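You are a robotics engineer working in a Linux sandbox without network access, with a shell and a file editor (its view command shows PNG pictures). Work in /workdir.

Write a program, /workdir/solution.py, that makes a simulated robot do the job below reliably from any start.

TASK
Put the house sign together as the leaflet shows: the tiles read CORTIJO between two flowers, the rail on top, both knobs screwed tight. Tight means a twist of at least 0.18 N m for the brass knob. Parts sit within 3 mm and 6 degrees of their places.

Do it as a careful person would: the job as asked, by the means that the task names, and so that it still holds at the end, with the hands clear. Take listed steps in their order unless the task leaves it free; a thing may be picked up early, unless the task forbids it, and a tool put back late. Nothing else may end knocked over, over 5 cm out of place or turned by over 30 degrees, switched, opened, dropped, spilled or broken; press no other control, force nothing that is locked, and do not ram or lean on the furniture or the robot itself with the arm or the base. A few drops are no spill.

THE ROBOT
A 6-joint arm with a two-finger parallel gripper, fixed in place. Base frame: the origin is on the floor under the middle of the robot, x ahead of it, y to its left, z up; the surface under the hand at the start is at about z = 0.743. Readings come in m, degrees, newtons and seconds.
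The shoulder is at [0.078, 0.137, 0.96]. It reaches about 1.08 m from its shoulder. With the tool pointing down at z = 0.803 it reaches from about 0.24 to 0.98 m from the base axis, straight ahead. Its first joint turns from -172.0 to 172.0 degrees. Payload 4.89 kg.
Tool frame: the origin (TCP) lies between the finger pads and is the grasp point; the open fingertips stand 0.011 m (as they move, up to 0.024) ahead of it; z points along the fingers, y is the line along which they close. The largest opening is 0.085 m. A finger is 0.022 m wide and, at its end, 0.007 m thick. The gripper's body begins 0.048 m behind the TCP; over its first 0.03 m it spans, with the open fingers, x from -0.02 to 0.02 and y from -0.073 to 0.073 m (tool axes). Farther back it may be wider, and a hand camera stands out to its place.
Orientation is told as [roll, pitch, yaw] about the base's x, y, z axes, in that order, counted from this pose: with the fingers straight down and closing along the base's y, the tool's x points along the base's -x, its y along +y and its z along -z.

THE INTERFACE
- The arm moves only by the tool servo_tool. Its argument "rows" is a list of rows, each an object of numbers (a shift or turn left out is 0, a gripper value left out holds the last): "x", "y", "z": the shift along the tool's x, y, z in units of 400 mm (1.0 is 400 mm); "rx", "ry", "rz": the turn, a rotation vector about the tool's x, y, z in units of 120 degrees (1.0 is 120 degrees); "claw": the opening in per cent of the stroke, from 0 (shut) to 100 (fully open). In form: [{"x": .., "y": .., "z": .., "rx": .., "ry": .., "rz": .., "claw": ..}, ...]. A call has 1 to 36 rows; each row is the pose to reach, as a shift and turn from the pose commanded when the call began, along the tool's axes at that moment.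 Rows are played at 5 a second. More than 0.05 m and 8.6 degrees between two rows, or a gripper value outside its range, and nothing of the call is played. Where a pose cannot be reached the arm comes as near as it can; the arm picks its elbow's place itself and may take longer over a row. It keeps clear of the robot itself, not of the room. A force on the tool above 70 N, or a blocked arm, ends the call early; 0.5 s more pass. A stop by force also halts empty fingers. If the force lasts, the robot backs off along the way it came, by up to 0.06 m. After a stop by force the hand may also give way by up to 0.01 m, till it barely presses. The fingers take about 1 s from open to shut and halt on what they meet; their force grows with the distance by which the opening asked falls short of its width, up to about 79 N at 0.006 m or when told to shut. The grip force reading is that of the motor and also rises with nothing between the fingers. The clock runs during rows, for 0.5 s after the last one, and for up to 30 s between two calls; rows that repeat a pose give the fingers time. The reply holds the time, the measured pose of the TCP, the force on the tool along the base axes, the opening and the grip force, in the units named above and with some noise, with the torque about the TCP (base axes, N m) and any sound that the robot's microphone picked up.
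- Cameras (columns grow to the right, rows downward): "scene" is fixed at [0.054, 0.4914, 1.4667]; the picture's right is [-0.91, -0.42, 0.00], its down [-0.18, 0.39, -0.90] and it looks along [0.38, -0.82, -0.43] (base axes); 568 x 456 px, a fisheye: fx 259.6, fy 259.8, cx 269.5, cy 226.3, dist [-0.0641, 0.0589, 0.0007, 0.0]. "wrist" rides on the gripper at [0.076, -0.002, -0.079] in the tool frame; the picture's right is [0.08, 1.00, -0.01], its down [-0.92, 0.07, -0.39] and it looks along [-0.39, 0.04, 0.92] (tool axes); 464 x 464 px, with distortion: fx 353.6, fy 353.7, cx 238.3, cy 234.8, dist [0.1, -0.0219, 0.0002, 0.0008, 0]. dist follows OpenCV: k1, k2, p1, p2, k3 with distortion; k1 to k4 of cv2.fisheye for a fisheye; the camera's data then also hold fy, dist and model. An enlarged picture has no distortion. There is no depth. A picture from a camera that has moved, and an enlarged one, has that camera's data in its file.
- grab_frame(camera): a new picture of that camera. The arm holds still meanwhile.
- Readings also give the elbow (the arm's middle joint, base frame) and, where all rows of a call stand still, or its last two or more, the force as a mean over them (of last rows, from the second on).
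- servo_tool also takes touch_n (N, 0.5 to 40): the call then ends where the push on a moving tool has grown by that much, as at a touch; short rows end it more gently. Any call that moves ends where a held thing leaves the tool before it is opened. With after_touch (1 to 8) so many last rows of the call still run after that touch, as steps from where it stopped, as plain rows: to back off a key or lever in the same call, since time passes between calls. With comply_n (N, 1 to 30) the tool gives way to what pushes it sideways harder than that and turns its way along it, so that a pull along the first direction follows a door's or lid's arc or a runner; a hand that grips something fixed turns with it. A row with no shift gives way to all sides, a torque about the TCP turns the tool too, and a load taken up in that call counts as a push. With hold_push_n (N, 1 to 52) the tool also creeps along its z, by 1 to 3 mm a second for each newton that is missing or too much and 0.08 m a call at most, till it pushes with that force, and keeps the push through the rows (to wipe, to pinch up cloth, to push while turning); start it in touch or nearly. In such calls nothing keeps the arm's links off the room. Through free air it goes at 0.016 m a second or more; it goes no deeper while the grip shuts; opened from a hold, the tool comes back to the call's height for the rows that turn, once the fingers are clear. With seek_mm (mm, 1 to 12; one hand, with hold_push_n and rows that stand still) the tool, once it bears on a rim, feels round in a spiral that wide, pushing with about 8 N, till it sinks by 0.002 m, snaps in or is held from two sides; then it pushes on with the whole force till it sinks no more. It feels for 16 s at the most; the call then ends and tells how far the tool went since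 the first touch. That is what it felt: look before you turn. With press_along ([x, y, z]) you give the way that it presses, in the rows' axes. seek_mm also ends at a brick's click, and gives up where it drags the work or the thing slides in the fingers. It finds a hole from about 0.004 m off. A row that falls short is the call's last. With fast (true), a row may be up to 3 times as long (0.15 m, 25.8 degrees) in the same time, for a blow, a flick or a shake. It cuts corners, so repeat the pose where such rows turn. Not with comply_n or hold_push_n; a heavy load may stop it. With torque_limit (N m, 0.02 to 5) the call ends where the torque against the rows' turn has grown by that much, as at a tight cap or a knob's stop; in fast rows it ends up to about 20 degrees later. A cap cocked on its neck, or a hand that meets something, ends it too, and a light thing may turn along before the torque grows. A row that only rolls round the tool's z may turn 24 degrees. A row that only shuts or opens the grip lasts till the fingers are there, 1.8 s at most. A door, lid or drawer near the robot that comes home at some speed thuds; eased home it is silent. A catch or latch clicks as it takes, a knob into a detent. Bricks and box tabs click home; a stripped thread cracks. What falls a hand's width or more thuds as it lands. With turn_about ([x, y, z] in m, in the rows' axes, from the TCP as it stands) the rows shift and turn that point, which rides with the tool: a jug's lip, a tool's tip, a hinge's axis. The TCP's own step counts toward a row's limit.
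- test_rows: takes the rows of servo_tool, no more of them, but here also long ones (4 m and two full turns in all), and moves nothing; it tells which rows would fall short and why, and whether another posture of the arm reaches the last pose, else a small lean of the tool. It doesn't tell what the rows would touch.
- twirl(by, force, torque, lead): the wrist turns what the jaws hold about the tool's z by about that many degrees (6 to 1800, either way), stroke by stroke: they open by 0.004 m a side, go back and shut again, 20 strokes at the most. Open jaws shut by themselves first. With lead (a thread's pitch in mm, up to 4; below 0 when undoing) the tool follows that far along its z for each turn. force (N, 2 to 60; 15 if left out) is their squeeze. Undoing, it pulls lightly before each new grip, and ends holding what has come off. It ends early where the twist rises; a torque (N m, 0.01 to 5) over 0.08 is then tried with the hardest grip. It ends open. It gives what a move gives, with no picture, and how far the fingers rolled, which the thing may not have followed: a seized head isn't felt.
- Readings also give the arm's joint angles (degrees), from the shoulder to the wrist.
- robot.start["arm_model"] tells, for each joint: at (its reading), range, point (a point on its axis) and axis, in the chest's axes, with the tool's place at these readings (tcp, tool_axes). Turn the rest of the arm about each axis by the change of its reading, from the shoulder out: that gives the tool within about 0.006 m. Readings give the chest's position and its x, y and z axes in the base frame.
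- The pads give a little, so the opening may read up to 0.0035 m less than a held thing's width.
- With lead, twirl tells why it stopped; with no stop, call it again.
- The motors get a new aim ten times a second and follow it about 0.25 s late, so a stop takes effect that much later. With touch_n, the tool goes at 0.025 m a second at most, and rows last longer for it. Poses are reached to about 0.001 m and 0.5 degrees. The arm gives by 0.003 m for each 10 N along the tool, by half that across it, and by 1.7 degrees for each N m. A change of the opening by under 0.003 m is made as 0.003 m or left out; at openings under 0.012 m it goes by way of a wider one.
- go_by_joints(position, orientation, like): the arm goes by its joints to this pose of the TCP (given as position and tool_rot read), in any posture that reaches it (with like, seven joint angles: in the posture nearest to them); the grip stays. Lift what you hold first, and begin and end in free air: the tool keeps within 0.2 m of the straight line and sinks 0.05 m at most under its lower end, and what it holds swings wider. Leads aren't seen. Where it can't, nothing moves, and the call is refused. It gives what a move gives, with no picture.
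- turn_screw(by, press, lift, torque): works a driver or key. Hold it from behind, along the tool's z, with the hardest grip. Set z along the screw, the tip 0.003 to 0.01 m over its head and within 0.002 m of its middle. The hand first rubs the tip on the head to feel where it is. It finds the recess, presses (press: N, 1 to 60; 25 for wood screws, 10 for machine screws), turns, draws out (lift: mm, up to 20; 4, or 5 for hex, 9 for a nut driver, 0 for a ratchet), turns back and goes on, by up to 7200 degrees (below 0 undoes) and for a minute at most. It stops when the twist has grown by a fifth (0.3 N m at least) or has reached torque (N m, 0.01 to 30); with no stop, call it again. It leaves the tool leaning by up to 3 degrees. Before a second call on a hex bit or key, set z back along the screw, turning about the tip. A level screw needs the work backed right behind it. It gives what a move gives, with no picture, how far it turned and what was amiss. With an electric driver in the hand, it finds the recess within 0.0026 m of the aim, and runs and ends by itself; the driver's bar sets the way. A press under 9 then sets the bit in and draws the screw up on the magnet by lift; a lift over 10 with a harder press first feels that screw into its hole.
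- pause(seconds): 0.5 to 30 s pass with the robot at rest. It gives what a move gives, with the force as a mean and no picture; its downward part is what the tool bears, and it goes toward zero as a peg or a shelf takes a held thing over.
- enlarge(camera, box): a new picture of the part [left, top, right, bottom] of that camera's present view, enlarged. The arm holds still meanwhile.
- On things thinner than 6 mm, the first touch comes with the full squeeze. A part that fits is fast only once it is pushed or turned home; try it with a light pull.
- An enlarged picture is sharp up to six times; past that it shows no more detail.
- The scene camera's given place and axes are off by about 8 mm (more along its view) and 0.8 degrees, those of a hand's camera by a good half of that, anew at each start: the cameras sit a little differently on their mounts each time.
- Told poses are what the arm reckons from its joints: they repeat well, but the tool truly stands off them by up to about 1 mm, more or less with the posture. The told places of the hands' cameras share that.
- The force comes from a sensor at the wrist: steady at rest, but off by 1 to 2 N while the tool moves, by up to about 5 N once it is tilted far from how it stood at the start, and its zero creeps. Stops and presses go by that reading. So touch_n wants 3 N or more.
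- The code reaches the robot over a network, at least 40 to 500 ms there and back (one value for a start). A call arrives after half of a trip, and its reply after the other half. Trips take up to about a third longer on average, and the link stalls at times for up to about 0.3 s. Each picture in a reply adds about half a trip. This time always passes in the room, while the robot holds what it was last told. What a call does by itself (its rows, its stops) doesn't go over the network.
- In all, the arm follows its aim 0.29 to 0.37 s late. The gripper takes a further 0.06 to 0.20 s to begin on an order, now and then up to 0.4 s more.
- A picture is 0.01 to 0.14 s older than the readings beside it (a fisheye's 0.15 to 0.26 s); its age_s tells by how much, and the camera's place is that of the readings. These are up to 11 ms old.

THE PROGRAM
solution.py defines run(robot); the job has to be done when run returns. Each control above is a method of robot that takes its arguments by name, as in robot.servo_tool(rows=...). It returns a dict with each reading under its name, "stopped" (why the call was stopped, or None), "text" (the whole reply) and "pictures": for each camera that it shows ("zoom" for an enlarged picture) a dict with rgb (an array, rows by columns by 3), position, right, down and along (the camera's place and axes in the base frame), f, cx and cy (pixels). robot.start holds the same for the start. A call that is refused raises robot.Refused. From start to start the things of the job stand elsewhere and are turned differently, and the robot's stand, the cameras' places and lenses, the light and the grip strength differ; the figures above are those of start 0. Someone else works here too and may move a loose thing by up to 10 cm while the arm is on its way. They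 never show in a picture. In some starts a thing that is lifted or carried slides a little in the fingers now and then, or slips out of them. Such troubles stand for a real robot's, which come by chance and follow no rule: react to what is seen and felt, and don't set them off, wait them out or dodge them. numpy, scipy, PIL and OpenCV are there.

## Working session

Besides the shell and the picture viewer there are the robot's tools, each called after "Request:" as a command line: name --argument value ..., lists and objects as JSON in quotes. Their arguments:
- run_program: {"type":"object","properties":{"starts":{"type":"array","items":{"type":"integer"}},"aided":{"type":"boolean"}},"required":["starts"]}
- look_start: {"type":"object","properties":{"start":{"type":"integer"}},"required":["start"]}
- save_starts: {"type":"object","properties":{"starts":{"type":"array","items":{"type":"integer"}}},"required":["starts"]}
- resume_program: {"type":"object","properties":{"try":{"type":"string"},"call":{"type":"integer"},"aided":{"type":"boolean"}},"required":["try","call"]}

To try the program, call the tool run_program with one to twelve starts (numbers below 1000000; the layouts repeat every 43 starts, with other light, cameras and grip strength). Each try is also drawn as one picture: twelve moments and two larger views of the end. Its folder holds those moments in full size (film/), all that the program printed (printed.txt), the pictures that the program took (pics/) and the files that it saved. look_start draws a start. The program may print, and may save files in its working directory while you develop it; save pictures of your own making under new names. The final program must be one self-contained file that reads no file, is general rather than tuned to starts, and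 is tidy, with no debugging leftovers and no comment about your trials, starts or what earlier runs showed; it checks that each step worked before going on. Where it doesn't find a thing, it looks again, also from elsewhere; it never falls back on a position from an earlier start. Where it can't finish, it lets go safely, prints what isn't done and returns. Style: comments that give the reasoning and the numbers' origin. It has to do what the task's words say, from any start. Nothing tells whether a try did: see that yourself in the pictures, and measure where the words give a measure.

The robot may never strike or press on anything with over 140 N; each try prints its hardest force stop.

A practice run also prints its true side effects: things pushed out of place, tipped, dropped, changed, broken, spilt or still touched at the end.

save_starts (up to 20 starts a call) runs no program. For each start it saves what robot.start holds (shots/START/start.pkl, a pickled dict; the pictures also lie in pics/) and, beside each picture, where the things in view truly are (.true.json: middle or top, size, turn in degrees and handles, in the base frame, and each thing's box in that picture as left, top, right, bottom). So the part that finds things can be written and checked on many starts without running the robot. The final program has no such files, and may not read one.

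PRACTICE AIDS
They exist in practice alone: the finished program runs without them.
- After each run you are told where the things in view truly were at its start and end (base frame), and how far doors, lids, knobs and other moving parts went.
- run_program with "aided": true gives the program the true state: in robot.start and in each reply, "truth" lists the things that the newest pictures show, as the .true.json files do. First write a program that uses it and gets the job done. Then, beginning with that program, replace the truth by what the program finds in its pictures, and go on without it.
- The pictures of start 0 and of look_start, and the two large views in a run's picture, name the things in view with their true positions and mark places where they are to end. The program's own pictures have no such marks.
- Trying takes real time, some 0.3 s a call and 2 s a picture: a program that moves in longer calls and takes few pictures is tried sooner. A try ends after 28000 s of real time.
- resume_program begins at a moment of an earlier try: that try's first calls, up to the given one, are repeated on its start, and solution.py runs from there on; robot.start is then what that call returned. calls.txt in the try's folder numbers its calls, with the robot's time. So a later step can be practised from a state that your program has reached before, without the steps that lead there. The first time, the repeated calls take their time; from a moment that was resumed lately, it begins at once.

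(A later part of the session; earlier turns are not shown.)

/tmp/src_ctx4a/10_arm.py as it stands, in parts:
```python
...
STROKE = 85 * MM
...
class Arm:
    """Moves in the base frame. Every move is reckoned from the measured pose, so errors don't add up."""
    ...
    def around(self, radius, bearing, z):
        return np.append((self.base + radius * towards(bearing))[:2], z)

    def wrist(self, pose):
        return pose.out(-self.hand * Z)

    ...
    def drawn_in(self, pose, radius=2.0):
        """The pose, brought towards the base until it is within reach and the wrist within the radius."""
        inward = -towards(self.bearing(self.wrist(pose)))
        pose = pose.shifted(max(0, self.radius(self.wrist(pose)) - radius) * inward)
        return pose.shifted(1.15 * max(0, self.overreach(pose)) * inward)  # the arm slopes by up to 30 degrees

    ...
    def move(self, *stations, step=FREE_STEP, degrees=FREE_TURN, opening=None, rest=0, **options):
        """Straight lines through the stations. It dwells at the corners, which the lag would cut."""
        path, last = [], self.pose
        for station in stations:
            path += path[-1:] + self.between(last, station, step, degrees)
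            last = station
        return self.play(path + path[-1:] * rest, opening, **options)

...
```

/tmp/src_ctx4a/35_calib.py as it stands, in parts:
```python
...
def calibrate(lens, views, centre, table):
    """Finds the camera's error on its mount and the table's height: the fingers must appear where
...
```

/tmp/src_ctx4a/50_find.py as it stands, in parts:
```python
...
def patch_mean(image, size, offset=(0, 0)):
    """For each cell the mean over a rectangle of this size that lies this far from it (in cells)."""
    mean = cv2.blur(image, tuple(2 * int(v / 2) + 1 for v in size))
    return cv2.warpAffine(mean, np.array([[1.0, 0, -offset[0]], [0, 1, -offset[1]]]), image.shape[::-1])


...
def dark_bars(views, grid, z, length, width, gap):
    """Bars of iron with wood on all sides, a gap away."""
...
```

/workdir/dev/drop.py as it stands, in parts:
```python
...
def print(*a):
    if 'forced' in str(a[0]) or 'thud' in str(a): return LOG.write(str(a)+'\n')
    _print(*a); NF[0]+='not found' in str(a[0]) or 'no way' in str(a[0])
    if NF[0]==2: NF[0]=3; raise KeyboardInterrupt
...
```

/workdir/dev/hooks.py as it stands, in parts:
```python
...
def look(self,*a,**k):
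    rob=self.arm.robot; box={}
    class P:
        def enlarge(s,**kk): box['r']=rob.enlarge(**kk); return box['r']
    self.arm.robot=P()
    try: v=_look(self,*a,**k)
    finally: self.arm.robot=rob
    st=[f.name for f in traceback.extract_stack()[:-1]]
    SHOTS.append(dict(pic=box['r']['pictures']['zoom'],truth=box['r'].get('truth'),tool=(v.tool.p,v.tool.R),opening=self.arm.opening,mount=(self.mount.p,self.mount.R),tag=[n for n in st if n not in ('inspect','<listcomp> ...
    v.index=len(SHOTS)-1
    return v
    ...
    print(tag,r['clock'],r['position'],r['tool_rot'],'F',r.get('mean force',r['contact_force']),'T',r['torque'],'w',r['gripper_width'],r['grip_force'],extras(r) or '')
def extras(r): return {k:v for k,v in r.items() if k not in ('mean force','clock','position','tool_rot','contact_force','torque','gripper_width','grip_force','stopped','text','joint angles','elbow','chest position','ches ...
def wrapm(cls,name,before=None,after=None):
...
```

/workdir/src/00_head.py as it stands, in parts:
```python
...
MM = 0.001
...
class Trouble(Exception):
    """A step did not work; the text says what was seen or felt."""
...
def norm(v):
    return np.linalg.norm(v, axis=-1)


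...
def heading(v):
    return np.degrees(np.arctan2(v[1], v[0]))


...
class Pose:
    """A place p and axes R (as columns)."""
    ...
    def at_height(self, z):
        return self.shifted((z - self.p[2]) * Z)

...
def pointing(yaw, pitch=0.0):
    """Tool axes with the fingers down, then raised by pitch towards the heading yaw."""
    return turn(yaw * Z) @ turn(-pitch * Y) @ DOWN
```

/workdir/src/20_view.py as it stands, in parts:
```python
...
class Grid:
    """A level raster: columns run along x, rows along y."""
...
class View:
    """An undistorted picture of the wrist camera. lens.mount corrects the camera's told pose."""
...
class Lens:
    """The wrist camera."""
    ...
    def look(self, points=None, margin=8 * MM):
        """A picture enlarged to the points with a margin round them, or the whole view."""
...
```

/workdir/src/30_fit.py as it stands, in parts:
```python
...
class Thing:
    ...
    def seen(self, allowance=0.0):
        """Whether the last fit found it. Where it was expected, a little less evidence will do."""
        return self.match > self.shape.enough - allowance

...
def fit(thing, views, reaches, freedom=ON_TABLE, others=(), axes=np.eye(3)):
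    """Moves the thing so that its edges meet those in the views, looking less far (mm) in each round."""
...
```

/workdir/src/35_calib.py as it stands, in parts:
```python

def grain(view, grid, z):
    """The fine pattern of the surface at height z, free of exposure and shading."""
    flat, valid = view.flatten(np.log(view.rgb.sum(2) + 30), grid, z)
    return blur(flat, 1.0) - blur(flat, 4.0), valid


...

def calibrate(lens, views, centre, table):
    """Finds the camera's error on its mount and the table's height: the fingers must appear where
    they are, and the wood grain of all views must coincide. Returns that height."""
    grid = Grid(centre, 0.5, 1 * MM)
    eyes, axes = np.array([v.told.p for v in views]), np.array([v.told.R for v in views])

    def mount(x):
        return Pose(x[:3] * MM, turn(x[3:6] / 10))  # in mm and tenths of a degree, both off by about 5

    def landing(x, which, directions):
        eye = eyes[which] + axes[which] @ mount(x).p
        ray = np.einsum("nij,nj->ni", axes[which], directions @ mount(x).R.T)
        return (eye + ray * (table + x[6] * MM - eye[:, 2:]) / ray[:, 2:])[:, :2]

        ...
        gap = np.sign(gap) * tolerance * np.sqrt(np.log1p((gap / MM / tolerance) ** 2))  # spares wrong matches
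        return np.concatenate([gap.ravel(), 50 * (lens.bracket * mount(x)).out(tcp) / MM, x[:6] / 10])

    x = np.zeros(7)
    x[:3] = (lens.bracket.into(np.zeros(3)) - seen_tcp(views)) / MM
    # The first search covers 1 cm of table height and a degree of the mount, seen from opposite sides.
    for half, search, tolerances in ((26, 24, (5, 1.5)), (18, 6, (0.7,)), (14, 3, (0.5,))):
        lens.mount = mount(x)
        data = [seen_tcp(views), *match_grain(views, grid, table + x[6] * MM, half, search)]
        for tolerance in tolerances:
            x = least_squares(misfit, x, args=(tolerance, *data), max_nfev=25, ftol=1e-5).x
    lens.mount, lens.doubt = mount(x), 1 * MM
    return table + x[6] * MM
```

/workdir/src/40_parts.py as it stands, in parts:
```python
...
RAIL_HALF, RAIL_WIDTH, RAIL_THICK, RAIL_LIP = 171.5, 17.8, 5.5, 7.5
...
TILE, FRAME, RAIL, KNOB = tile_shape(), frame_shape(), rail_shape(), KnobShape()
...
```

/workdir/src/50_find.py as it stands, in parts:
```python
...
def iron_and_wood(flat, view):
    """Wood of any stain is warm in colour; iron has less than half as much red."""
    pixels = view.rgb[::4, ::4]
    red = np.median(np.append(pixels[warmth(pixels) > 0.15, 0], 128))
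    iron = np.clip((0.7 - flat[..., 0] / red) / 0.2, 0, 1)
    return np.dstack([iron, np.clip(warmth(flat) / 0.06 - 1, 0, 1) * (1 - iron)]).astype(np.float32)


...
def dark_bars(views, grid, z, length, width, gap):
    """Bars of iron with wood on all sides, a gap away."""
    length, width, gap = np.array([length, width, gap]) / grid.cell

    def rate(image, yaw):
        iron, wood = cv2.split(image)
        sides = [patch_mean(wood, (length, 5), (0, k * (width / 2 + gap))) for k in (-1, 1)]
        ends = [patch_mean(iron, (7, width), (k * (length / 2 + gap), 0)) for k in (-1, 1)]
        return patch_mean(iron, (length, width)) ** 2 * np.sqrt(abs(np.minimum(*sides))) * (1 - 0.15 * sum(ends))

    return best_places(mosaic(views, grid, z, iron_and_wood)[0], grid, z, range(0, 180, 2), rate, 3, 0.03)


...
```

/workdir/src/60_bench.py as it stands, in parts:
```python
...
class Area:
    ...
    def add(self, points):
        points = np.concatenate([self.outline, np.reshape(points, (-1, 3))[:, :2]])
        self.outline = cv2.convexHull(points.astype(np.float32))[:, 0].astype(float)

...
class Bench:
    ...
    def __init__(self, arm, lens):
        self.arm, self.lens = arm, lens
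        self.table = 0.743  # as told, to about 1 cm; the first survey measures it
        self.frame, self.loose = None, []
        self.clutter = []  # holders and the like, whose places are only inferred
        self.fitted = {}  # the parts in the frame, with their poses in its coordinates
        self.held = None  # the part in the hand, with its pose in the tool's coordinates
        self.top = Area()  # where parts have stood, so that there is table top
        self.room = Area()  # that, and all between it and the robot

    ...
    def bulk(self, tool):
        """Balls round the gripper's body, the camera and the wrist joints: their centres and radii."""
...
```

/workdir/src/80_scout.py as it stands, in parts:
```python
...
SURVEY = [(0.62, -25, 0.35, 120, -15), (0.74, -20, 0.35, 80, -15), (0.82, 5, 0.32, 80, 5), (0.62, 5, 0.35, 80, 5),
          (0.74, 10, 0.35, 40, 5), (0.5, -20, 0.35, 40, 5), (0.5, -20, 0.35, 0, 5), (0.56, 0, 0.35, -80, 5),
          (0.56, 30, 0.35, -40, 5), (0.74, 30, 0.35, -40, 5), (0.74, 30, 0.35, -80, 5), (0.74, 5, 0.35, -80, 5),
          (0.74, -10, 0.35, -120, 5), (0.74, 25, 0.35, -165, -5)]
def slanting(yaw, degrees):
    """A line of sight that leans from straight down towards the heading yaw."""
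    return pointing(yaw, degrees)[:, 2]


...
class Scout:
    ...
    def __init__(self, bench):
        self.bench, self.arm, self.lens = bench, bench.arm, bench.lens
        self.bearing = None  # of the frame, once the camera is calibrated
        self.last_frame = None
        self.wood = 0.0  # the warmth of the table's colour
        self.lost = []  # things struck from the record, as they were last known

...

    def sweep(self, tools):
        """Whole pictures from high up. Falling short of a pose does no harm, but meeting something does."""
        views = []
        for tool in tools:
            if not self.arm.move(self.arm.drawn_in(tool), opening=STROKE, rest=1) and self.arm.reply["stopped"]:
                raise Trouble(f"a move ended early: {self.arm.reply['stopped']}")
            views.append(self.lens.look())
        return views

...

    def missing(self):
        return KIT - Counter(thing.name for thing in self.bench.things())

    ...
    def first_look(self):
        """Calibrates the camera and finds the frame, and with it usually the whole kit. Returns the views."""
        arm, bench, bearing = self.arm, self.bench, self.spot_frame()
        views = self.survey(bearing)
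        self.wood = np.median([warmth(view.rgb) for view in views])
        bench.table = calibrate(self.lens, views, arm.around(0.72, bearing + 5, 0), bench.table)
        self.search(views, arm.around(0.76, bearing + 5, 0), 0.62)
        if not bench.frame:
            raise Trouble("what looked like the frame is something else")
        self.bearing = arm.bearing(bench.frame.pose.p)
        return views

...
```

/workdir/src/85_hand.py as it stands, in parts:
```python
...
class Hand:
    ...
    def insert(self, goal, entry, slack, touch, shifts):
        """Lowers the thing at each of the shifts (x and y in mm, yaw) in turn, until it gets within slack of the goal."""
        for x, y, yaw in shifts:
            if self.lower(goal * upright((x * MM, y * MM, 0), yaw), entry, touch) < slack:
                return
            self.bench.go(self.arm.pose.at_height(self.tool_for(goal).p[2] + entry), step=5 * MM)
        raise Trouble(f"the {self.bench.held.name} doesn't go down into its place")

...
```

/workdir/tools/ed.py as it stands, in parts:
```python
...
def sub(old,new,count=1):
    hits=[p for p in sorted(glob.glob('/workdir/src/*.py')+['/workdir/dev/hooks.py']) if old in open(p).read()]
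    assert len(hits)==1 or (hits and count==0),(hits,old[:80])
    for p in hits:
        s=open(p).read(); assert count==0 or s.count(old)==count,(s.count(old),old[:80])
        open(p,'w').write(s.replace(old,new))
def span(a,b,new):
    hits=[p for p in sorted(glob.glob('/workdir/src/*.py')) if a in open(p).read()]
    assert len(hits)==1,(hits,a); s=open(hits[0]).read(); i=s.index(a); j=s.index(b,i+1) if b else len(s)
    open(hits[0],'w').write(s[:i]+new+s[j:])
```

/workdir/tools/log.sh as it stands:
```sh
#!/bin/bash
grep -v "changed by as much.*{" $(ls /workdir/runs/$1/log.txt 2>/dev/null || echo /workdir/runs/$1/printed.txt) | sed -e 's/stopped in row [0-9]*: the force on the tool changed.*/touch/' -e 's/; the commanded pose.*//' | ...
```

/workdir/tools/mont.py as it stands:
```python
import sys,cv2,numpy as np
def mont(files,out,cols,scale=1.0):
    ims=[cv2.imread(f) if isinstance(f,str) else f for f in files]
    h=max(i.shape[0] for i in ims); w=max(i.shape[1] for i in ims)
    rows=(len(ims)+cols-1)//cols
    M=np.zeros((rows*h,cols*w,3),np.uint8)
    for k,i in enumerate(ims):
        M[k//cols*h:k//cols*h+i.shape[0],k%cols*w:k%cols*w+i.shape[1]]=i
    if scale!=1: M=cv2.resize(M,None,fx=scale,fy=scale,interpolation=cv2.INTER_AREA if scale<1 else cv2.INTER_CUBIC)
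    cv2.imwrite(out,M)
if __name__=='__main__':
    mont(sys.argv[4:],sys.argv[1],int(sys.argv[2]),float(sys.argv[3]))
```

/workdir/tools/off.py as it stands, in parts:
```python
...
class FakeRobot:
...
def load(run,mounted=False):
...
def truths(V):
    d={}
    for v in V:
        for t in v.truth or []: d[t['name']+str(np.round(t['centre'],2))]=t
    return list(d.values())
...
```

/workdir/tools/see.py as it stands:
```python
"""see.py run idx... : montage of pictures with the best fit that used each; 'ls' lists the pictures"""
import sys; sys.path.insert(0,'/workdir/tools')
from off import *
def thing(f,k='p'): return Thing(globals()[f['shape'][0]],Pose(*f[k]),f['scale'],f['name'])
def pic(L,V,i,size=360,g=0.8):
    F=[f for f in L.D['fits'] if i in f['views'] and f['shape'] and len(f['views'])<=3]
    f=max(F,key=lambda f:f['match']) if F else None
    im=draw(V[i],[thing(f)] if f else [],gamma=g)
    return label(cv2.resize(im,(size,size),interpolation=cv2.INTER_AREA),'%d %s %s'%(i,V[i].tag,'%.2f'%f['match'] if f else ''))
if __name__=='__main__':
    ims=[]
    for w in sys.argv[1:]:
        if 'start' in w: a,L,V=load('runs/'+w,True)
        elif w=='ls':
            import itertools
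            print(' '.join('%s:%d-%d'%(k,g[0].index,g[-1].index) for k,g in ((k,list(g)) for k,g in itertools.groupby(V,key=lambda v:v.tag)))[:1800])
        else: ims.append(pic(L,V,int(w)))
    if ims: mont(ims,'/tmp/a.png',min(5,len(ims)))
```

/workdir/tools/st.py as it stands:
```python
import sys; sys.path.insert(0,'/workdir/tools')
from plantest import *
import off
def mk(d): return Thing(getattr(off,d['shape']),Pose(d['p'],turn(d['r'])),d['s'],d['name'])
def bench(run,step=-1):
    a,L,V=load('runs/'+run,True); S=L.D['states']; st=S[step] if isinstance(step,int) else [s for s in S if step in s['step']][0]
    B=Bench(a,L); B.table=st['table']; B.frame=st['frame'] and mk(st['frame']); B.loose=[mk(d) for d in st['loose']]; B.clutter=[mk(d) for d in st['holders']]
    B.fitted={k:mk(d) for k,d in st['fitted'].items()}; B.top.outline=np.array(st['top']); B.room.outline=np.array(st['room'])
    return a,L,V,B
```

```bash
cd /workdir && cat tools/ed.py && python - <<'E'
import sys; sys.path.insert(0,'tools')
from ed import *
sub('''    """Wood of any stain is warm in colour; iron has less than half as much red."""''','''    """Wood of any stain is warm in colour. Iron has less than half as much red, and a tint of 0.2 at the most."""''')
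sub('''    iron = np.clip((0.7 - flat[..., 0] / red) / 0.2, 0, 1)
''','''    tint = np.ptp(flat, axis=-1) / (flat.max(-1) + flat.min(-1) + 20)
    iron = np.clip((0.7 - flat[..., 0] / red) / 0.2, 0, 1) * np.clip((0.33 - tint) / 0.1, 0, 1)
''')
sub('''    """Bars of iron with wood on all sides, a gap away."""''','''    """Bars of iron with none a gap away. That is wood on one side; on the other it may be the leaflet."""''')
sub('''        sides = [patch_mean(wood, (length, 5), (0, k * (width / 2 + gap))) for k in (-1, 1)]
        ends = [patch_mean(iron, (7, width), (k * (length / 2 + gap), 0)) for k in (-1, 1)]
        return patch_mean(iron, (length, width)) ** 2 * np.sqrt(abs(np.minimum(*sides))) * (1 - 0.15 * sum(ends))
''','''        woods, irons = [np.maximum(*[patch_mean(layer, (length, 5), (0, k * (width / 2 + gap))) for k in (-1, 1)])
                        for layer in (wood, iron)]
        ends = [patch_mean(iron, (7, width), (k * (length / 2 + gap), 0)) for k in (-1, 1)]
        return patch_mean(iron, (length, width)) ** 2 * np.sqrt(abs(woods * (1 - irons))) * (1 - 0.15 * sum(ends))
''')
E
cat > /tmp/s4.py <<'E'
import sys; sys.path.insert(0,'/workdir/tools')
from off import *
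out=pickle.load(open('/tmp/spots.pkl','rb'))
for n,(run,S,fr) in sorted(out.items()):
    a=Arm(FakeRobot(n)); L=Lens(a)
    V=[View(s['pic'],L,Pose(*s['tool']),s['opening']) for s in S]
    w=a.wrist(V[0].tool)
    def fmt(B,t): return ' '.join('%s%.2f'%('*' if norm((p.p-t['centre'])[:2])<0.02 else '+' if norm((p.p-t['centre'])[:2])<0.06 else '~' if norm((p.p-t['centre'])[:2])<0.15 else '',s) for s,p in B)
    s1=fmt(dark_bars(V,Grid(w,1.0,6*MM),0.749,0.33,0.06,0.04),fr)
    a,L,W=load(run,True); st=[s for s in L.D['states'] if s['frame']] if 'states' in L.D else []
    if not st: print(n,s1); continue
    st=st[0]; W=[v for v in W[:70] if v.tag=='survey'][-14:]; c=a.around(0.76,st['bearing']+5,0); sc=st['frame']['s']
    rl=[t for t in truths(W) if 'rail' in t['name']][0]
    print(n,s1,'|',fmt(dark_bars(W,Grid(c,0.67,4*MM),st['table']+6*MM,0.33,0.06,0.04),fr),'|',fmt(dark_bars(W,Grid(c,0.72,3*MM),st['table']+13*MM*sc,2*RAIL_HALF*MM*sc,0.016,0.014),rl))
E
python /tmp/s4.py
```

```text
import glob
def sub(old,new,count=1):
    hits=[p for p in sorted(glob.glob('/workdir/src/*.py')+['/workdir/dev/hooks.py']) if old in open(p).read()]
    assert len(hits)==1 or (hits and count==0),(hits,old[:80])
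    for p in hits:
        s=open(p).read(); assert count==0 or s.count(old)==count,(s.count(old),old[:80])
        open(p,'w').write(s.replace(old,new))
def span(a,b,new):
    hits=[p for p in sorted(glob.glob('/workdir/src/*.py')) if a in open(p).read()]
    assert len(hits)==1,(hits,a); s=open(hits[0]).read(); i=s.index(a); j=s.index(b,i+1) if b else len(s)
    open(hits[0],'w').write(s[:i]+new+s[j:])
0 *0.88 ~0.47 +0.43 | *0.94 +0.40 ~0.36 | *0.83 ~0.52 0.40
1 *0.95 +0.26 +0.26 | *0.94 +0.38 +0.37 | *0.87 0.54 0.48
2 0.33 *0.33 0.32 | *0.96 +0.39 +0.31 | *0.92 0.41 0.35
3 +0.87 0.60 0.57 | *0.94 0.94 0.65 | *0.78 0.51 0.50
4 *0.87 0.35 +0.34 | *0.95 0.27 +0.27 | *0.89 0.71 0.50
5 *0.59 0.44 +0.43 | *0.97 0.88 0.74 | *0.90 0.62 0.61
6 *0.53 0.52 0.51 | *0.88 +0.39 0.29 | *0.94 ~0.44 0.33
7 0.58 ~0.43 0.42 | *0.96 0.68 0.51 | *0.95 +0.59 0.54
8 *0.90 +0.41 0.37 | *0.98 0.49 0.42 | *0.91 0.45 0.32
10 *0.72 0.43 0.43 | *0.96 0.76 0.48 | *0.88 0.61 0.56
11 *0.89 +0.39 +0.29 | *0.96 +0.31 +0.31 | *0.89 ~0.45 0.41
12 *0.90 +0.31 0.25 | *0.97 +0.33 +0.30 | *0.93 ~0.51 0.26
13 +0.87 0.31 ~0.30 | *0.94 0.71 0.68 | *0.96 0.80 0.74
14 *0.65 +0.57 ~0.50 | *0.87 0.72 0.55 | *0.89 0.75 0.53
15 *0.93 0.69 0.67 | *0.96 0.48 0.40 | *0.95 ~0.52 0.47
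16 *0.58 0.44 +0.25 | *0.95 +0.42 +0.31 | *0.93 0.28 0.27
17 *0.91 0.37 +0.32 | *0.95 0.62 0.53 | *0.96 0.37 0.36
18 +0.67 ~0.45 ~0.33 | *0.92 +0.53 +0.47 | *0.80 0.49 0.41
19 *0.57 ~0.44 +0.40 | *0.91 0.59 0.58 | *0.94 0.56 0.51
20 +0.79 +0.30 0.26 | *0.97 0.49 0.47 | *0.90 0.61 +0.54
21 *0.92 ~0.66 ~0.35
22 *0.44 ~0.29 +0.28 | *0.92 +0.47 +0.38 | *0.87 0.25 0.25
24 0.62 *0.55 0.45 | *0.98 0.60 0.57 | *0.89 0.71 0.63
26 *0.74 +0.48 ~0.44
29 *0.67 +0.28 0.25 | *0.96 0.49 0.43 | *0.80 0.48 0.44
30 +0.59 0.45 0.39 | *0.96 0.80 0.68 | *0.89 0.50 0.48
31 *0.94 +0.42 +0.42 | *0.96 0.35 +0.31 | *0.89 ~0.51 0.50
33 0.35 0.34 0.31 | *0.94 0.74 0.62 | *0.82 0.71 0.70
36 *0.82 0.40 0.37 | *0.94 0.67 0.56 | *0.71 0.56 0.52
```

```bash
cd /workdir && python - <<'E'
import sys; sys.path.insert(0,'tools')
from ed import *
span('    def sweep(self, tools):','    def missing(self):','''    def glance(self, tool, *detail):
        """A picture from high up. Falling short of the pose does no harm, but meeting something does."""
        if not self.arm.move(self.arm.drawn_in(tool), opening=STROKE, rest=1) and self.arm.reply["stopped"]:
            raise Trouble(f"a move ended early: {self.arm.reply['stopped']}")
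        return self.lens.look(*detail)

    def survey(self, bearing):
        tools = [Pose(self.arm.around(radius, bearing + aside, self.bench.table + height),
                      pointing(bearing + aside + yaw, pitch)) for radius, aside, height, yaw, pitch in SURVEY]
        self.bench.room.add([self.arm.base, *map(self.arm.wrist, tools)])
        return [self.glance(tool) for tool in tools]

    def spot_frame(self):
        """The frame's bearing. The hand first turns on the spot where it began, as there it is known to have room."""
        arm, views = self.arm, []
        bearing, radius = arm.bearing(self.outlook), arm.radius(self.outlook)

        def facing(yaw):
            return Pose(wrist + arm.hand * slanting(yaw, 12), pointing(yaw, 12))

        for _ in range(4):
            wrist = arm.around(radius, bearing, TOLD_TABLE + 0.585)
            views += [self.glance(facing(bearing + yaw)) for yaw in range(-105, 106, 30)]
            for _, pose in dark_bars(views, Grid(wrist, 1.0, 6 * MM), TOLD_TABLE + 6 * MM, 0.33, 0.06, 0.04):
                if 0.4 < arm.radius(pose.p) < 1.15 and abs(arm.bearing(pose.p)) < 85:  # where the arm can work
                    view = self.glance(facing(heading(pose.p - wrist)), pose.p, 0.26)
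                    frame = max((fit(Thing(FRAME, pose.at_height(TOLD_TABLE) * Pose(along * X), scale), [view],
                                     (24, 12, 6, 3), (25, 25, 0, 0, 0, 6, 0.05))
                                 for along, scale in product((-0.025, 0, 0.025), (0.95, 1.05))),
                                key=lambda frame: frame.evidence)
                    print('  spot %.2f b %.0f m %.2f e %.0f' % (_, arm.bearing(pose.p), frame.match, frame.evidence))  #DEV
                    if frame.seen() and frame.evidence > 35:  # most of it shows, and matches
                        return arm.bearing(frame.pose.p)
            bearing, radius = bearing + np.clip(25 - bearing, -20, 20), 0.55  # towards the scene camera's field
        raise Trouble("the frame is nowhere to be seen")

''')
sub('''        self.bearing = None  # of the frame''','''        self.outlook = self.arm.wrist(self.arm.pose)
        self.bearing = None  # of the frame''')
sub('''calibrate(self.lens, views, arm.around(0.72, bearing + 5, 0), bench.table)''','''calibrate(self.lens, views, arm.around(0.72, bearing + 5, 0))''')
sub('''self.table = 0.743  # as told, to about 1 cm; the first survey measures it''','''self.table = TOLD_TABLE  # until the first survey measures it''')
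sub('def calibrate(lens, views, centre, table):','def calibrate(lens, views, centre):')
sub('(table + x[6] * MM - eye','(TOLD_TABLE + x[6] * MM - eye')
sub('grid, table + x[6] * MM, half','grid, TOLD_TABLE + x[6] * MM, half')
sub('''max_nfev=25, ftol=1e-5).x
''','''max_nfev=25, ftol=1e-5).x
        if abs(x).max() > 30:
            raise Trouble("the views don't agree with what is told of the camera and the table")
''')
sub('    return table + x[6] * MM','    return TOLD_TABLE + x[6] * MM')
sub('''def grain(view, grid, z):''','''# ---------------------------------------------------------------- checking the camera

TOLD_TABLE = 0.743  # good to about 1 cm


def grain(view, grid, z):''')
sub("range(0, 180, 2), rate, 3, 0.03)","range(0, 180, 2), rate, 4, 0.04)")
sub("'inspect','<listcomp>','sweep','w'","'inspect','<listcomp>','glance','w'")
E
tools/log.sh 024_start30 200 | sed -n '30,75p'
```

```text
('Trouble with tile 1 (flower): forced.',)
  measure frame [0.2 0.2 0. ] [0.   0.   0.02] m 0.93
  enter 82 flower [0.6725 0.3331 0.7296] yaw -114.5 up 1.00 m 0.89 | true flower tile [-0.5  0.1] yaw -114.0 tilt 0 z 0.731
  picked flower x0 g7 z38 w7 t0 l0 look [0.9 0.4 0. ] [-0.   -0.    0.17] m 0.95 w 0.4
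  hold [-0.8  0.   1.2] [0. 0. 0.] 0.79 0.86 TRUE [-0.8 -0.6  1.7] tilt 0
  over [0. 0. 0.] 0.84
  lower [-0.6  0.3  8. ] touch
  lower [-0.1  0.3  0.2] touch
  accept flower [-0.3  0.   0.9] [-0.  -0.2  0. ] 0.97
== tile 2 (C) call 201 pic 86 t 473.8 real 299
  picked C x0 g7 z38 w7 t0 l0 look [-0.2  0.2  0. ] [0.   0.   0.09] m 0.94 w 0.4
  hold [ 0.4 -0.  -0.1] [0. 0. 0.] 0.82 0.86 TRUE [-0.1  0.3  0.2] tilt 0
  over [0.  0.2 0. ] 0.86
  lower [ 0.9 -0.4  9.5] touch
  lower [0.3 0.3 9.3] touch
  lower [0.  0.2 1. ] touch
  accept C [-1.   0.2  0.1] [ 0.  -0.1  0. ] 0.95
== tile 3 (O) call 226 pic 90 t 532.0 real 342
  picked O x0 g7 z38 w7 t0 l0 look [0.6 0.4 0. ] [ 0.    0.   -0.16] m 0.95 w 0.4
  hold [-0.5 -0.   0.4] [0. 0. 0.] 0.82 0.88 TRUE [-0.9 -0.5  0.6] tilt 0
  over [0.  0.1 0. ] 0.90
  lower [1.2 0.2 0.4] touch
  accept O [-0.5  0.1  0.9] [ 0.  -0.1  0. ] 0.95
== tile 4 (R) call 243 pic 94 t 574.1 real 371
  picked R x0 g7 z38 w7 t0 l0 look [-0.2 -0.3  0. ] [0.   0.   0.65] m 0.96 w 0.4
('   !', 253, 595.7, [0.6873, 0.2628, 0.9156], 0.0186, "{'heard': 'thud'}")
  FORCED DROP R [0.6873 0.2628 0.9156]
('Trouble with tile 4 (R): forced.',)
  measure frame [-1.5  0.2  0. ] [0.   0.   0.08] m 0.95
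  enter 114 R [0.6874 0.2706 0.7439] yaw 70.4 up -0.00 m 0.77 | true letter r tile [-0.1  0.1] yaw 71.0 tilt 90 z 0.731
  picked R x0 g9 z24 w7 t30 l0 look [-0.   0.5 -0.5] [ 0.16  0.   -0.  ] m 0.94 w 0.4
  hold [ 1.7 -0.  -0.2] [0. 0. 0.] 0.58 0.97 TRUE [0.3 0.  0.4] tilt 0
  lower [-0.  -0.3  0.8] touch
  enter 120 R [0.6188 0.2757 0.7296] yaw -149.8 up 1.00 m 0.77 | true letter r tile [-0.2  0.7] yaw -150.0 tilt 0 z 0.731
  picked R x0 g7 z38 w7 t0 l0 look [-0.3 -0.2  0. ] [0.   0.   0.74] m 0.97 w 0.4
  hold [-0.5  0.   0.8] [0. 0. 0.] 0.55 0.88 TRUE [0.6 0.2 1.8] tilt 0
  over [ 0.  -0.2  0. ] 0.98
  lower [ 0.   0.2 -0.1] touch
  accept R [ 0.1 -0.2  0. ] [ 0.  -0.1  0. ] 0.95
== tile 5 (T) call 334 pic 124 t 816.5 real 510
  picked T x0 g7 z38 w7 t0 l0 look [-0.2 -0.2  0. ] [0.   0.   0.38] m 0.95 w 0.4
  FORCED DROP T [0.5439 0.0215 0.8762]
('Trouble with tile 5 (T): forced.',)
  measure frame [1.1 0.4 0. ] [ 0.    0.   -0.12] m 0.92
  enter 169 rail [0.8476 0.4878 0.7367] yaw 104.2 up 1.00 m 0.85 | true top rail [-0.4 -0.2] yaw -76.0 tilt 0 z 0.731
  enter 171 knob [0.7313 0.0739 0.7413] yaw -90.9 up 0.00 m 0.82 | true brass knob [0.1 4.5] yaw -100.0 tilt 90 z 0.731
```

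```bash
cd /workdir && tools/log.sh 024_start22 170 | sed -n '17,60p'; echo; tools/log.sh 024_start24 170 | sed -n '5,110p' | grep -v "^  over\|^  lower\|^  accept"
```

```text
== bringing the frame within reach call 82 pic 40 t 176.2 real 118
== tile 1 (flower) call 82 pic 40 t 176.2 real 118
  picked flower x0 g7 z38 w7 t0 l0 look [-0.4  0.2  0. ] [0.   0.   0.19] m 0.94 w 0.3
  FORCED DROP flower [0.5451 0.5464 0.888 ]
('Trouble with tile 1 (flower): forced.',)
  measure frame [-0.1  0.   0. ] [0.   0.   0.02] m 0.91
  enter 61 flower [0.5607 0.5428 0.76  ] yaw -20.0 up -0.29 m 0.88 | true flower tile [0.5 0.2] yaw 70.0 tilt 107 z 0.737
  picked flower x0 g7 z38 w7 t0 l0 look [-0.3  0.2  0. ] [ 0.    0.   -0.05] m 0.89 w 0.3
  hold [ 0.4 -0.   1.7] [0. 0. 0.] 0.82 0.96 TRUE [-0.1  0.3  0.9] tilt 0
  over [0.  0.2 0. ] 0.92
  lower [-0.3  0.1  8.8] touch
  lower [-0.3  0.2 -0.9] None
  accept flower [ 0.   0.2 -0.3] [0.  0.2 0. ] 0.91
== tile 2 (C) call 158 pic 65 t 366.1 real 233
  picked C x0 g7 z38 w7 t0 l0 look [ 0.2 -0.2  0. ] [0.   0.   0.05] m 0.93 w 0.3
  hold [-0.1 -0.   0.5] [0. 0. 0.] 0.84 0.90 TRUE [0.5 0.3 0.9] tilt 0
  over [-0.   0.1  0. ] 0.90
  lower [-0.1  0.5  2.6] touch
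  accept C [-0.   0.1 -0.3] [0.  0.1 0. ] 0.94
== tile 3 (O) call 175 pic 69 t 403.3 real 260
  picked O x0 g7 z38 w7 t0 l0 look [-0.2 -0.   0. ] [ 0.    0.   -0.47] m 0.95 w 0.3
  hold [ 0.  -0.   1.5] [0. 0. 0.] 0.76 0.93 TRUE [ 0.9 -0.1 -0.1] tilt 1
  over [-0.   0.1  0. ] 0.93
  lower [ 0.  -0.4 -0.7] None
  accept O [ 0.6  0.1 -1. ] [-0.   0.3  0. ] 0.92
== tile 4 (R) call 192 pic 73 t 442.0 real 286
  picked R x0 g7 z38 w7 t0 l0 look [-0.4  0.   0. ] [0.   0.   0.08] m 0.92 w 0.3
('   !', 202, 462.1, [0.7369, 0.4039, 0.9292], 0.0199, "{'heard': 'thud'}")
  FORCED DROP R [0.7369 0.4039 0.9293]
('Trouble with tile 4 (R): forced.',)
  measure frame [0.1 0.3 0. ] [ 0.    0.   -0.02] m 0.91
  enter 95 R [0.7388 0.406  0.7416] yaw 12.7 up 0.20 m 0.87 | true letter r tile [0.5 0.9] yaw -78.0 tilt 79 z 0.737
Trouble with tile 4 (R): there is no way to take the R to its place.
  measure frame [ 0.  -0.2  0. ] [ 0.    0.   -0.02] m 0.88
Trouble with tile 4 (R): there is no way to take the R to its place.
real 377 pics 98 calls 157

  enter 37 rail [0.7891 0.5054 0.7432] yaw 48.7 up 1.00 m 0.82 | true top rail [0.1 0.4] yaw -131.0 tilt 0 z 0.736
  enter 39 knob [ 0.8263 -0.0762  0.736 ] yaw -0.0 up 1.00 m 0.89 | true brass knob [0.3 0.8] yaw -78.0 tilt 0 z 0.736
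  enter 41 knob [ 0.7363 -0.031   0.7479] yaw 94.7 up 0.00 m 0.89 | true brass knob [ 0.4 -3.6] yaw -50.0 tilt 90 z 0.736
  enter 42 I [0.6117 0.45   0.7411] yaw -84.6 up 1.00 m 0.90 | true letter i tile [0.7 1. ] yaw -85.0 tilt 0 z 0.742
  enter 42 T [0.6167 0.4083 0.7412] yaw -82.6 up 1.00 m 0.90 | true letter t tile [0.7 0.3] yaw -83.0 tilt 0 z 0.742
  enter 42 flower [0.5877 0.4776 0.7411] yaw -90.3 up 1.00 m 0.88 | true flower tile [0.7 0.6] yaw -90.0 tilt 0 z 0.742
  enter 43 O [0.6216 0.3668 0.7414] yaw 94.3 up 1.00 m 0.92 | true letter o tile [0.6 0.8] yaw 95.0 tilt 0 z 0.742
  enter 43 R [0.6018 0.5331 0.7411] yaw -84.7 up 1.00 m 0.88 | true letter r tile [0.8 0.1] yaw -85.0 tilt 0 z 0.742
  enter 44 C [0.6418 0.0436 0.7417] yaw -92.9 up 1.00 m 0.93 | true letter c tile [0.8 0.6] yaw -93.0 tilt 0 z 0.742
  enter 45 O [0.6454 0.0906 0.7419] yaw 81.4 up 1.00 m 0.89 | true letter o tile [0.4 0.6] yaw 82.0 tilt 0 z 0.742
  enter 45 flower [0.6491 0.1378 0.7421] yaw 85.5 up 1.00 m 0.89 | true flower tile [1.1 0.8] yaw 85.0 tilt 0 z 0.742
  enter 45 J [ 0.6379 -0.0036  0.7418] yaw -94.2 up 1.00 m 0.89 | true letter j tile [0.9 0.4] yaw -95.0 tilt 0 z 0.742
== bringing the frame within reach call 93 pic 45 t 189.3 real 127
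== tile 1 (flower) call 93 pic 45 t 189.3 real 127
  picked flower x0 g7 z38 w7 t0 l0 look [-0.2  0.2  0. ] [ 0.    0.   -0.35] m 0.94 w 0.2
('   !', 103, 212.2, [0.688, 0.1961, 0.9206], 0.0189, "{'heard': 'thud'}")
  FORCED DROP flower [0.6879 0.1962 0.9207]
('Trouble with tile 1 (flower): forced.',)
  measure frame [-0.7 -0.1  0. ] [0.   0.   0.03] m 0.95
  enter 52 flower [0.6939 0.1952 0.736 ] yaw 121.8 up 1.00 m 0.94 | true flower tile [0.9 0.2] yaw 122.0 tilt 0 z 0.736
  picked flower x0 g7 z38 w7 t0 l0 look [ 0.1 -0.1 -0. ] [-0.   -0.   -0.08] m 0.97 w 0.2
  hold [-0.4 -0.  -0.1] [0. 0. 0.] 0.86 0.91 TRUE [ 0.3  0.2 -0.1] tilt 0
== tile 2 (C) call 134 pic 56 t 272.1 real 177
  picked C x0 g7 z38 w7 t0 l0 look [-0.4 -0.5  0. ] [0.   0.   0.07] m 0.95 w 0.2
  hold [0.3 0.  0.5] [0. 0. 0.] 0.89 0.89 TRUE [0.4 0.4 0.2] tilt 0
== tile 3 (O) call 151 pic 60 t 307.8 real 201
  picked O x0 g7 z38 w7 t0 l0 look [-0.4  0.3  0. ] [ 0.    0.   -0.06] m 0.97 w 0.2
  hold [0.5 0.  3.4] [0. 0. 0.] 0.73 0.88 TRUE [-0.2  0.3  0.4] tilt 0
== tile 4 (R) call 172 pic 64 t 345.7 real 230
  picked R x0 g7 z38 w7 t0 l0 look [-0.3 -0.6  0. ] [0.   0.   0.12] m 0.95 w 0.2
  FORCED DROP R [0.6016 0.5329 0.8816]
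('Trouble with tile 4 (R): forced.',)
  measure frame [ 0.5 -0.3  0. ] [ 0.  0. -0.] m 0.96
  enter 77 R [0.6036 0.515  0.7413] yaw -83.6 up 1.00 m 0.92 | true letter r tile [0.6 1. ] yaw -84.0 tilt 0 z 0.742
  picked R x0 g7 z38 w7 t0 l0 look [-0.2 -0.4  0. ] [0.   0.   0.71] m 0.95 w 0.2
  hold [-0.2 -0.  -0.1] [0. 0. 0.] 0.86 0.86 TRUE [ 0.5 -0.   0.6] tilt 0
== tile 5 (T) call 225 pic 81 t 458.9 real 299
  picked T x0 g7 z38 w7 t0 l0 look [-0.4 -0.5  0. ] [ 0.   0.  -0.4] m 0.96 w 0.2
  FORCED DROP T [0.6188 0.4107 0.8823]
('Trouble with tile 5 (T): forced.',)
  measure frame [-0.2 -0.1  0. ] [0.   0.   0.02] m 0.98
  enter 102 T [0.6041 0.3842 0.748 ] yaw -173.3 up -0.12 m 0.82 | true letter t tile [ 1.  -0.1] yaw -83.0 tilt 97 z 0.736
   ! 282 596.5 [0.5602, 0.3801, 0.7812] 0.0471 {'the forearm leant on something, up to 69 N': '', 'hardest press of base, trunk or arm so far': '68 N', 'stops so far': 1,
   ! 283 597.4 [0.5602, 0.3801, 0.7811] 0.0471 {'hardest press of base, trunk or arm so far': '68 N', 'stops so far': 1}
   ! 284 599.5 [0.5597, 0.3812, 0.8267] 0.0471 {'hardest press of base, trunk or arm so far': '68 N', 'stops so far': 1}
Trouble with tile 5 (T): the hand was stopped at the T.
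   ! 285 603.2 [0.4068, 0.2311, 0.8857] 0.0851 {'hardest press of base, trunk or arm so far': '68 N', 'stops so far': 1}
   ! 287 605.9 [0.7086, 0.2858, 0.885] 0.0851 {'hardest press of base, trunk or arm so far': '68 N', 'stops so far': 1}
  measure frame [0.7 0.3 0. ] [0. 0. 0.] m 0.89
   ! 289 614.0 [0.5803, 0.38, 0.8961] 0.0851 {'hardest press of base, trunk or arm so far': '68 N', 'stops so far': 1}
   ! 290 615.3 [0.5799, 0.3809, 0.8964] 0.0851 {'hardest press of base, trunk or arm so far': '68 N', 'stops so far': 1}
   ! 292 618.7 [0.5775, 0.3861, 0.8959] 0.0851 {'hardest press of base, trunk or arm so far': '68 N', 'stops so far': 1}
   ! 294 622.7 [0.5705, 0.3823, 0.8963] 0.0851 {'hardest press of base, trunk or arm so far': '68 N', 'stops so far': 1}
   ! 296 626.5 [0.574, 0.3762, 0.8963] 0.0851 {'hardest press of base, trunk or arm so far': '68 N', 'stops so far': 1}
  enter 109 T [0.5471 0.3774 0.7395] yaw 6.6 up 0.00 m 0.81 | true letter t tile [ 0.4 -0.3] yaw -83.0 tilt 97 z 0.736
   ! 298 634.0 [0.5797, 0.3811, 0.8874] 0.0573 {'hardest press of base, trunk or arm so far': '68 N', 'stops so far': 1}
   ! 300 635.6 [0.581, 0.3817, 0.8082] 0.0373 {'hardest press of base, trunk or arm so far': '68 N', 'stops so far': 1}
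   ! 301 638.2 [0.5829, 0.3817, 0.763] 0.0373 {'hardest press of base, trunk or arm so far': '68 N', 'stops so far': 1}
   ! 302 639.5 [0.583, 0.3817, 0.7632] 0.0292 {'hardest press of base, trunk or arm so far': '68 N', 'stops so far': 1}
   ! 303 640.9 [0.5828, 0.3817, 0.7779] 0.0292 {'hardest press of base, trunk or arm so far': '68 N', 'stops so far': 1}
   ! 304 642.2 [0.5825, 0.3816, 0.8092] 0.0292 {'hardest press of base, trunk or arm so far': '68 N', 'stops so far': 1}
  picked T x0 g4 z24 w30 t-15 l0 look [ 0.6 -0.   1.7] [ 0.   -0.31 -0.  ] m 0.81 w 0.4
   ! 305 649.0 [0.7742, 0.0976, 0.8889] 0.0292 {'hardest press of base, trunk or arm so far': '68 N', 'stops so far': 1}
  hold [  0.  -12.7   0.1] [0. 0. 0.] 0.63 0.73 TRUE [-0.2  3.8 -1.9] tilt 97 SLIP
   ! 307 651.2 [0.7726, 0.0959, 0.788] 0.0292 {'hardest press of base, trunk or arm so far': '68 N', 'stops so far': 1}
   ! 308 652.1 [0.7739, 0.0965, 0.7829] 0.0292 {'hardest press of base, trunk or arm so far': '68 N', 'stops so far': 1}
   ! 309 655.2 [0.7743, 0.0963, 0.7634] 0.0292 {'hardest press of base, trunk or arm so far': '68 N', 'stops so far': 1}
   ! 310 656.9 [0.7737, 0.096, 0.7634] 0.0368 {'hardest press of base, trunk or arm so far': '68 N', 'stops so far': 1}
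   ! 311 658.7 [0.7735, 0.0961, 0.8078] 0.0368 {'hardest press of base, trunk or arm so far': '68 N', 'stops so far': 1}
   ! 312 662.6 [0.7836, 0.094, 0.891] 0.0851 {'hardest press of base, trunk or arm so far': '68 N', 'stops so far': 1}
   ! 314 666.6 [0.782, 0.1009, 0.8912] 0.0851 {'hardest press of base, trunk or arm so far': '68 N', 'stops so far': 1}
   ! 316 670.4 [0.7753, 0.1002, 0.891] 0.0851 {'hardest press of base, trunk or arm so far': '68 N', 'stops so far': 1}
   ! 318 674.4 [0.7757, 0.0917, 0.8912] 0.0851 {'hardest press of base, trunk or arm so far': '68 N', 'stops so far': 1}
  enter 115 T [0.7537 0.0944 0.7395] yaw 7.1 up -0.00 m 0.86 | true letter t tile [ 1. -0.] yaw 97.0 tilt 90 z 0.736
   ! 320 678.7 [0.7824, 0.0983, 0.8853] 0.0851 {'hardest press of base, trunk or arm so far': '68 N', 'stops so far': 1}
   ! 322 680.5 [0.7812, 0.098, 0.8027] 0.0752 {'hardest press of base, trunk or arm so far': '68 N', 'stops so far': 1}
   ! 323 683.3 [0.7809, 0.0982, 0.7572] 0.0752 {'hardest press of base, trunk or arm so far': '68 N', 'stops so far': 1}
   ! 324 685.4 [0.7809, 0.0982, 0.7574] 0.0573 {'hardest press of base, trunk or arm so far': '68 N', 'stops so far': 1}
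   ! 325 686.8 [0.781, 0.0981, 0.7717] 0.0573 {'hardest press of base, trunk or arm so far': '68 N', 'stops so far': 1}
   ! 326 688.1 [0.7811, 0.0982, 0.803] 0.0573 {'hardest press of base, trunk or arm so far': '68 N', 'stops so far': 1}
  picked T x0 g9 z24 w60 t0 l0 look [ 0.3 -0.  -1. ] [ 0.    0.12 -0.  ] m 0.97 w 0.3
   ! 327 694.9 [0.7791, 0.0973, 0.8848] 0.0573 {'hardest press of base, trunk or arm so far': '68 N', 'stops so far': 1}
  hold [ 0.7 -1.   0. ] [0. 0. 0.] 0.82 0.90 TRUE [-0.7  0.1  0.1] tilt 90
   ! 329 697.1 [0.7787, 0.0972, 0.783] 0.0573 {'hardest press of base, trunk or arm so far': '68 N', 'stops so far': 1}
   ! 330 698.0 [0.7785, 0.0974, 0.7768] 0.0573 {'hardest press of base, trunk or arm so far': '68 N', 'stops so far': 1}
   ! 331 701.2 [0.779, 0.0974, 0.7573] 0.0573 {'hardest press of base, trunk or arm so far': '68 N', 'stops so far': 1}
   ! 332 702.4 [0.779, 0.0974, 0.7573] 0.0747 {'hardest press of base, trunk or arm so far': '68 N', 'stops so far': 1}
   ! 333 704.3 [0.7789, 0.0974, 0.8026] 0.0752 {'hardest press of base, trunk or arm so far': '68 N', 'stops so far': 1}
   ! 334 707.4 [0.7843, 0.0945, 0.8906] 0.0851 {'hardest press of base, trunk or arm so far': '68 N', 'stops so far': 1}
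   ! 336 711.4 [0.7807, 0.1016, 0.89] 0.0851 {'hardest press of base, trunk or arm so far': '68 N', 'stops so far': 1}
   ! 338 715.4 [0.7751, 0.0994, 0.8916] 0.0851 {'hardest press of base, trunk or arm so far': '68 N', 'stops so far': 1}
```

```bash
cd /workdir && sed -i "s/'pictures','arm_model')/'pictures','arm_model','stops so far','hardest press of base, trunk or arm so far')/" dev/hooks.py && grep -n "" runs/024_start24/calls.txt | sed -n '279,284p' | cut -c1-400; tools/log.sh 024_start24 150 | grep -v "^  over\|^  lower\|^  accept\|hardest" | sed -n '/tile 7/,$p' | head -30; cat > /tmp/f1.py <<'E'
import sys; sys.path.insert(0,'/workdir/tools')
from st import *
a,L,V,B=bench('024_start24','tile 5')
v=V[102]; print(v.tag,v.tool.p,v.tool.R[:,2],v.tool.R[:,1])
tool=Pose([0.5602,0.3801,0.7812],v.tool.R)
c,r=B.bulk(tool); np.set_printoptions(precision=3); print(c[-4:],r[-4:],B.table,a.base,a.side,a.knuckle,a.hand)
m=a.robot.start['arm_model']
for k in ('at','point','axis','range'): print(k,m[k])
E
python /tmp/f1.py
```

```text
279:279 591.2 s servo_tool
280:280 591.2 s enlarge
281:281 592.7 s servo_tool
282:282 596.5 s servo_tool
283:283 597.4 s servo_tool
284:284 599.5 s servo_tool
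== tile 7 (J) call 568 pic 197 t 1222.0 real 771
  picked J x0 g7 z38 w7 t0 l0 look [-0.3 -0.4  0. ] [ 0.    0.   -0.18] m 0.96 w 0.2
  FORCED DROP J [0.6229 0.0424 0.9212]
('Trouble with tile 7 (J): forced.',)
  measure frame [-0.3 -0.3  0. ] [0.   0.   0.01] m 0.96
  enter 246 rail [0.789  0.5053 0.7432] yaw 48.7 up 1.00 m 0.83 | true top rail [0.  0.3] yaw -131.0 tilt 0 z 0.736
  enter 248 knob [ 0.7365 -0.031   0.7479] yaw 94.5 up 0.00 m 0.82 | true brass knob [ 0.6 -3.6] yaw -50.0 tilt 90 z 0.736
  enter 250 knob [ 0.8267 -0.0761  0.736 ] yaw 0.0 up 1.00 m 0.81 | true brass knob [0.7 0.9] yaw -78.0 tilt 0 z 0.736
  enter 251 flower [0.5878 0.4776 0.741 ] yaw -90.5 up 1.00 m 0.88 | true flower tile [0.8 0.6] yaw -90.0 tilt 0 z 0.742
  enter 253 O [0.6452 0.0906 0.7422] yaw 81.5 up 1.00 m 0.88 | true letter o tile [0.2 0.6] yaw 82.0 tilt 0 z 0.742
  enter 260 J [0.532  0.0983 0.7395] yaw -44.2 up 0.00 m 0.81 | true letter j tile [0.4 0.4] yaw -135.0 tilt 90 z 0.736
  picked J x0 g9 z24 w30 t30 l0 look [0.2 0.  0. ] [ 0.   -0.23 -0.  ] m 0.95 w -0.0
  hold [ 0.  -1.  -2.6] [0. 0. 0.] 0.67 0.93 TRUE [ 0.1 -0.2 -1. ] tilt 179
  enter 266 J [0.5237 0.1188 0.7931] yaw 59.6 up -1.00 m 0.87 | true letter j tile [ 0.7 -0.2] yaw -120.0 tilt 180 z 0.736
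Trouble with tile 7 (J): the J isn't where it was.
  measure frame [-0.  -0.1  0. ] [0.   0.   0.06] m 0.97
  enter 273 J [0.5236 0.1188 0.7931] yaw 59.8 up -1.00 m 0.82 | true letter j tile [ 0.6 -0.2] yaw -120.0 tilt 180 z 0.736
Trouble with tile 7 (J): the J isn't where it was.
  measure frame [-0.   0.1  0. ] [ 0.    0.   -0.06] m 0.93
  enter 294 rail [0.7891 0.5052 0.7432] yaw 48.6 up 1.00 m 0.85 | true top rail [0.1 0.2] yaw -131.0 tilt 0 z 0.736
  enter 296 knob [ 0.8265 -0.0759  0.736 ] yaw 0.0 up 1.00 m 0.79 | true brass knob [0.5 1.1] yaw -78.0 tilt 0 z 0.736
  enter 298 knob [ 0.7366 -0.0309  0.7479] yaw 94.6 up 0.00 m 0.82 | true brass knob [ 0.6 -3.5] yaw -50.0 tilt 90 z 0.736
  enter 299 flower [0.5878 0.4775 0.7411] yaw -90.6 up 1.00 m 0.87 | true flower tile [0.8 0.5] yaw -90.0 tilt 0 z 0.742
  enter 301 O [0.6453 0.0905 0.7421] yaw 81.4 up 1.00 m 0.89 | true letter o tile [0.3 0.5] yaw 82.0 tilt 0 z 0.742
Trouble with tile 7 (J): not found: J.
real 1498 pics 403 calls 622
pick [0.56 0.38 0.88] [ 0.87  0.08 -0.5 ] [ 0.11 -0.99  0.04]
[[0.517 0.383 0.905]
 [0.351 0.362 0.901]
 [0.306 0.331 0.817]
 [0.381 0.22  0.817]] [0.03 0.06 0.06 0.06] 0.73602877390866 [0.06 0.   0.96] 0.13395946 0.09997128000000005 0.24203903
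at [8.86, 2.41, 0.0, 105.36, 107.79, 89.97, 8.87]
point [[0.06, 0.0, 0.0], [0.0387, 0.1364, 0.0], [0.0387, 0.1364, 0.0], [0.0766, 0.0097, 0.4246], [0.4454, 0.0672, 0.305], [0.4259, 0.1926, 0.305], [0.5247, 0.2081, 0.205]]
axis [[0.0, 0.0, 1.0], [-0.154, 0.9881, 0.0], [0.0, 0.0, 0.0], [-0.154, 0.9881, 0.0], [0.154, -0.9881, 0.0], [-0.9881, -0.154, -0.0004], [0.0003, 0.0006, -1.0]]
range [[-170.0, 170.0], [-95.0, 112.0], [0.0, 0.0], [2.0, 164.0], [-66.0, 273.0], [-170.0, 170.0], [-175.0, 175.0]]
```

```bash
cd /workdir && cat > /tmp/f2.py <<'E'
import sys; sys.path.insert(0,'/workdir/tools')
from st import *
a,L,V,B=bench('024_start30','tile 5')
print([ (t['name'],t['centre'],t['yaw'],t['tilt'],t['foot_top_z']) for t in V[128].truth if 'letter t' in t['name']], [(v.index,v.tag) for v in V[124:140]])
for f in L.D['fits']:
    if f['views'] and min(f['views'])>=125 and max(f['views'])<165 and f['shape'] and 'TILE' in f['shape'][0] and norm(Pose(*f['p']).out([0,0,.028])-[0.527,0.028,0.768])<0.015: print(f['by'],f['shape'],f['views'][:3],f['p'][0]*1000,f['p'][1][:,2],'%.2f'%f['match'])
E
python /tmp/f2.py | head -30; python tools/see.py 024_start30 127 128 129 130 131
```

```text
[('letter t tile', [0.527, 0.028, 0.768], 95.0, 31, [0.742, 0.795])] [(124, 'pick'), (125, 'measure'), (126, 'measure'), (127, 'examine'), (128, 'examine'), (129, 'examine'), (130, 'examine'), (131, 'look_round'), (132, 'look_round'), (133, 'look_round'), (134, 'look_round'), (135, 'look_round'), (136, 'read'), (137, 'read'), (138, 'read'), (139, 'examine')]
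fits ['TILE'] [127, 128, 129] [539.04  21.32 740.61] [-0. -0.  1.] 0.47
fits ['TILE'] [127, 128, 129] [539.05  21.22 740.6 ] [-0. -0.  1.] 0.46
fits ['TILE'] [127, 128, 129] [543.02  24.37 740.75] [-0.07 -0.05  1.  ] 0.46
fits ['TILE'] [127, 128, 129] [542.88  27.55 740.61] [-0.07 -0.1   0.99] 0.46
guess_tiles ['TILE'] [131, 132, 133] [513.11  26.94 736.22] [0. 0. 1.] 0.75
guess_tiles ['TILE'] [131, 132, 133] [523.16  27.52 730.67] [0. 0. 1.] 0.62
read ['TILE'] [131, 132, 133] [513.12  26.96 736.25] [0. 0. 1.] 0.76
read ['TILE'] [131, 132, 133] [513.12  26.9  736.21] [0. 0. 1.] 0.76
read ['TILE'] [131, 132, 133] [513.06  26.97 735.72] [0. 0. 1.] 0.71
read ['TILE'] [131, 132, 133] [513.1   26.82 736.03] [0. 0. 1.] 0.67
read ['TILE'] [131, 132, 133] [513.08  26.86 735.92] [0. 0. 1.] 0.67
read ['TILE'] [131, 132, 133] [513.08  26.82 735.93] [0. 0. 1.] 0.67
read ['TILE'] [131, 132, 133] [513.07  26.84 735.94] [0. 0. 1.] 0.66
read ['TILE'] [131, 132, 133] [513.07  26.83 735.97] [0. 0. 1.] 0.66
find_fallen_tiles ['WHOLE_TILE'] [131, 132, 133] [510.67  23.24 754.31] [0.97 0.13 0.22] 0.56
find_fallen_tiles ['WHOLE_TILE'] [131, 132, 133] [530.26  13.6  762.13] [-0.11  0.99  0.03] 0.53
guess_tiles ['TILE'] [131, 132, 133] [513.14  26.87 735.77] [0. 0. 1.] 0.72
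guess_tiles ['TILE'] [131, 132, 133] [523.23  27.28 729.05] [0. 0. 1.] 0.62
```

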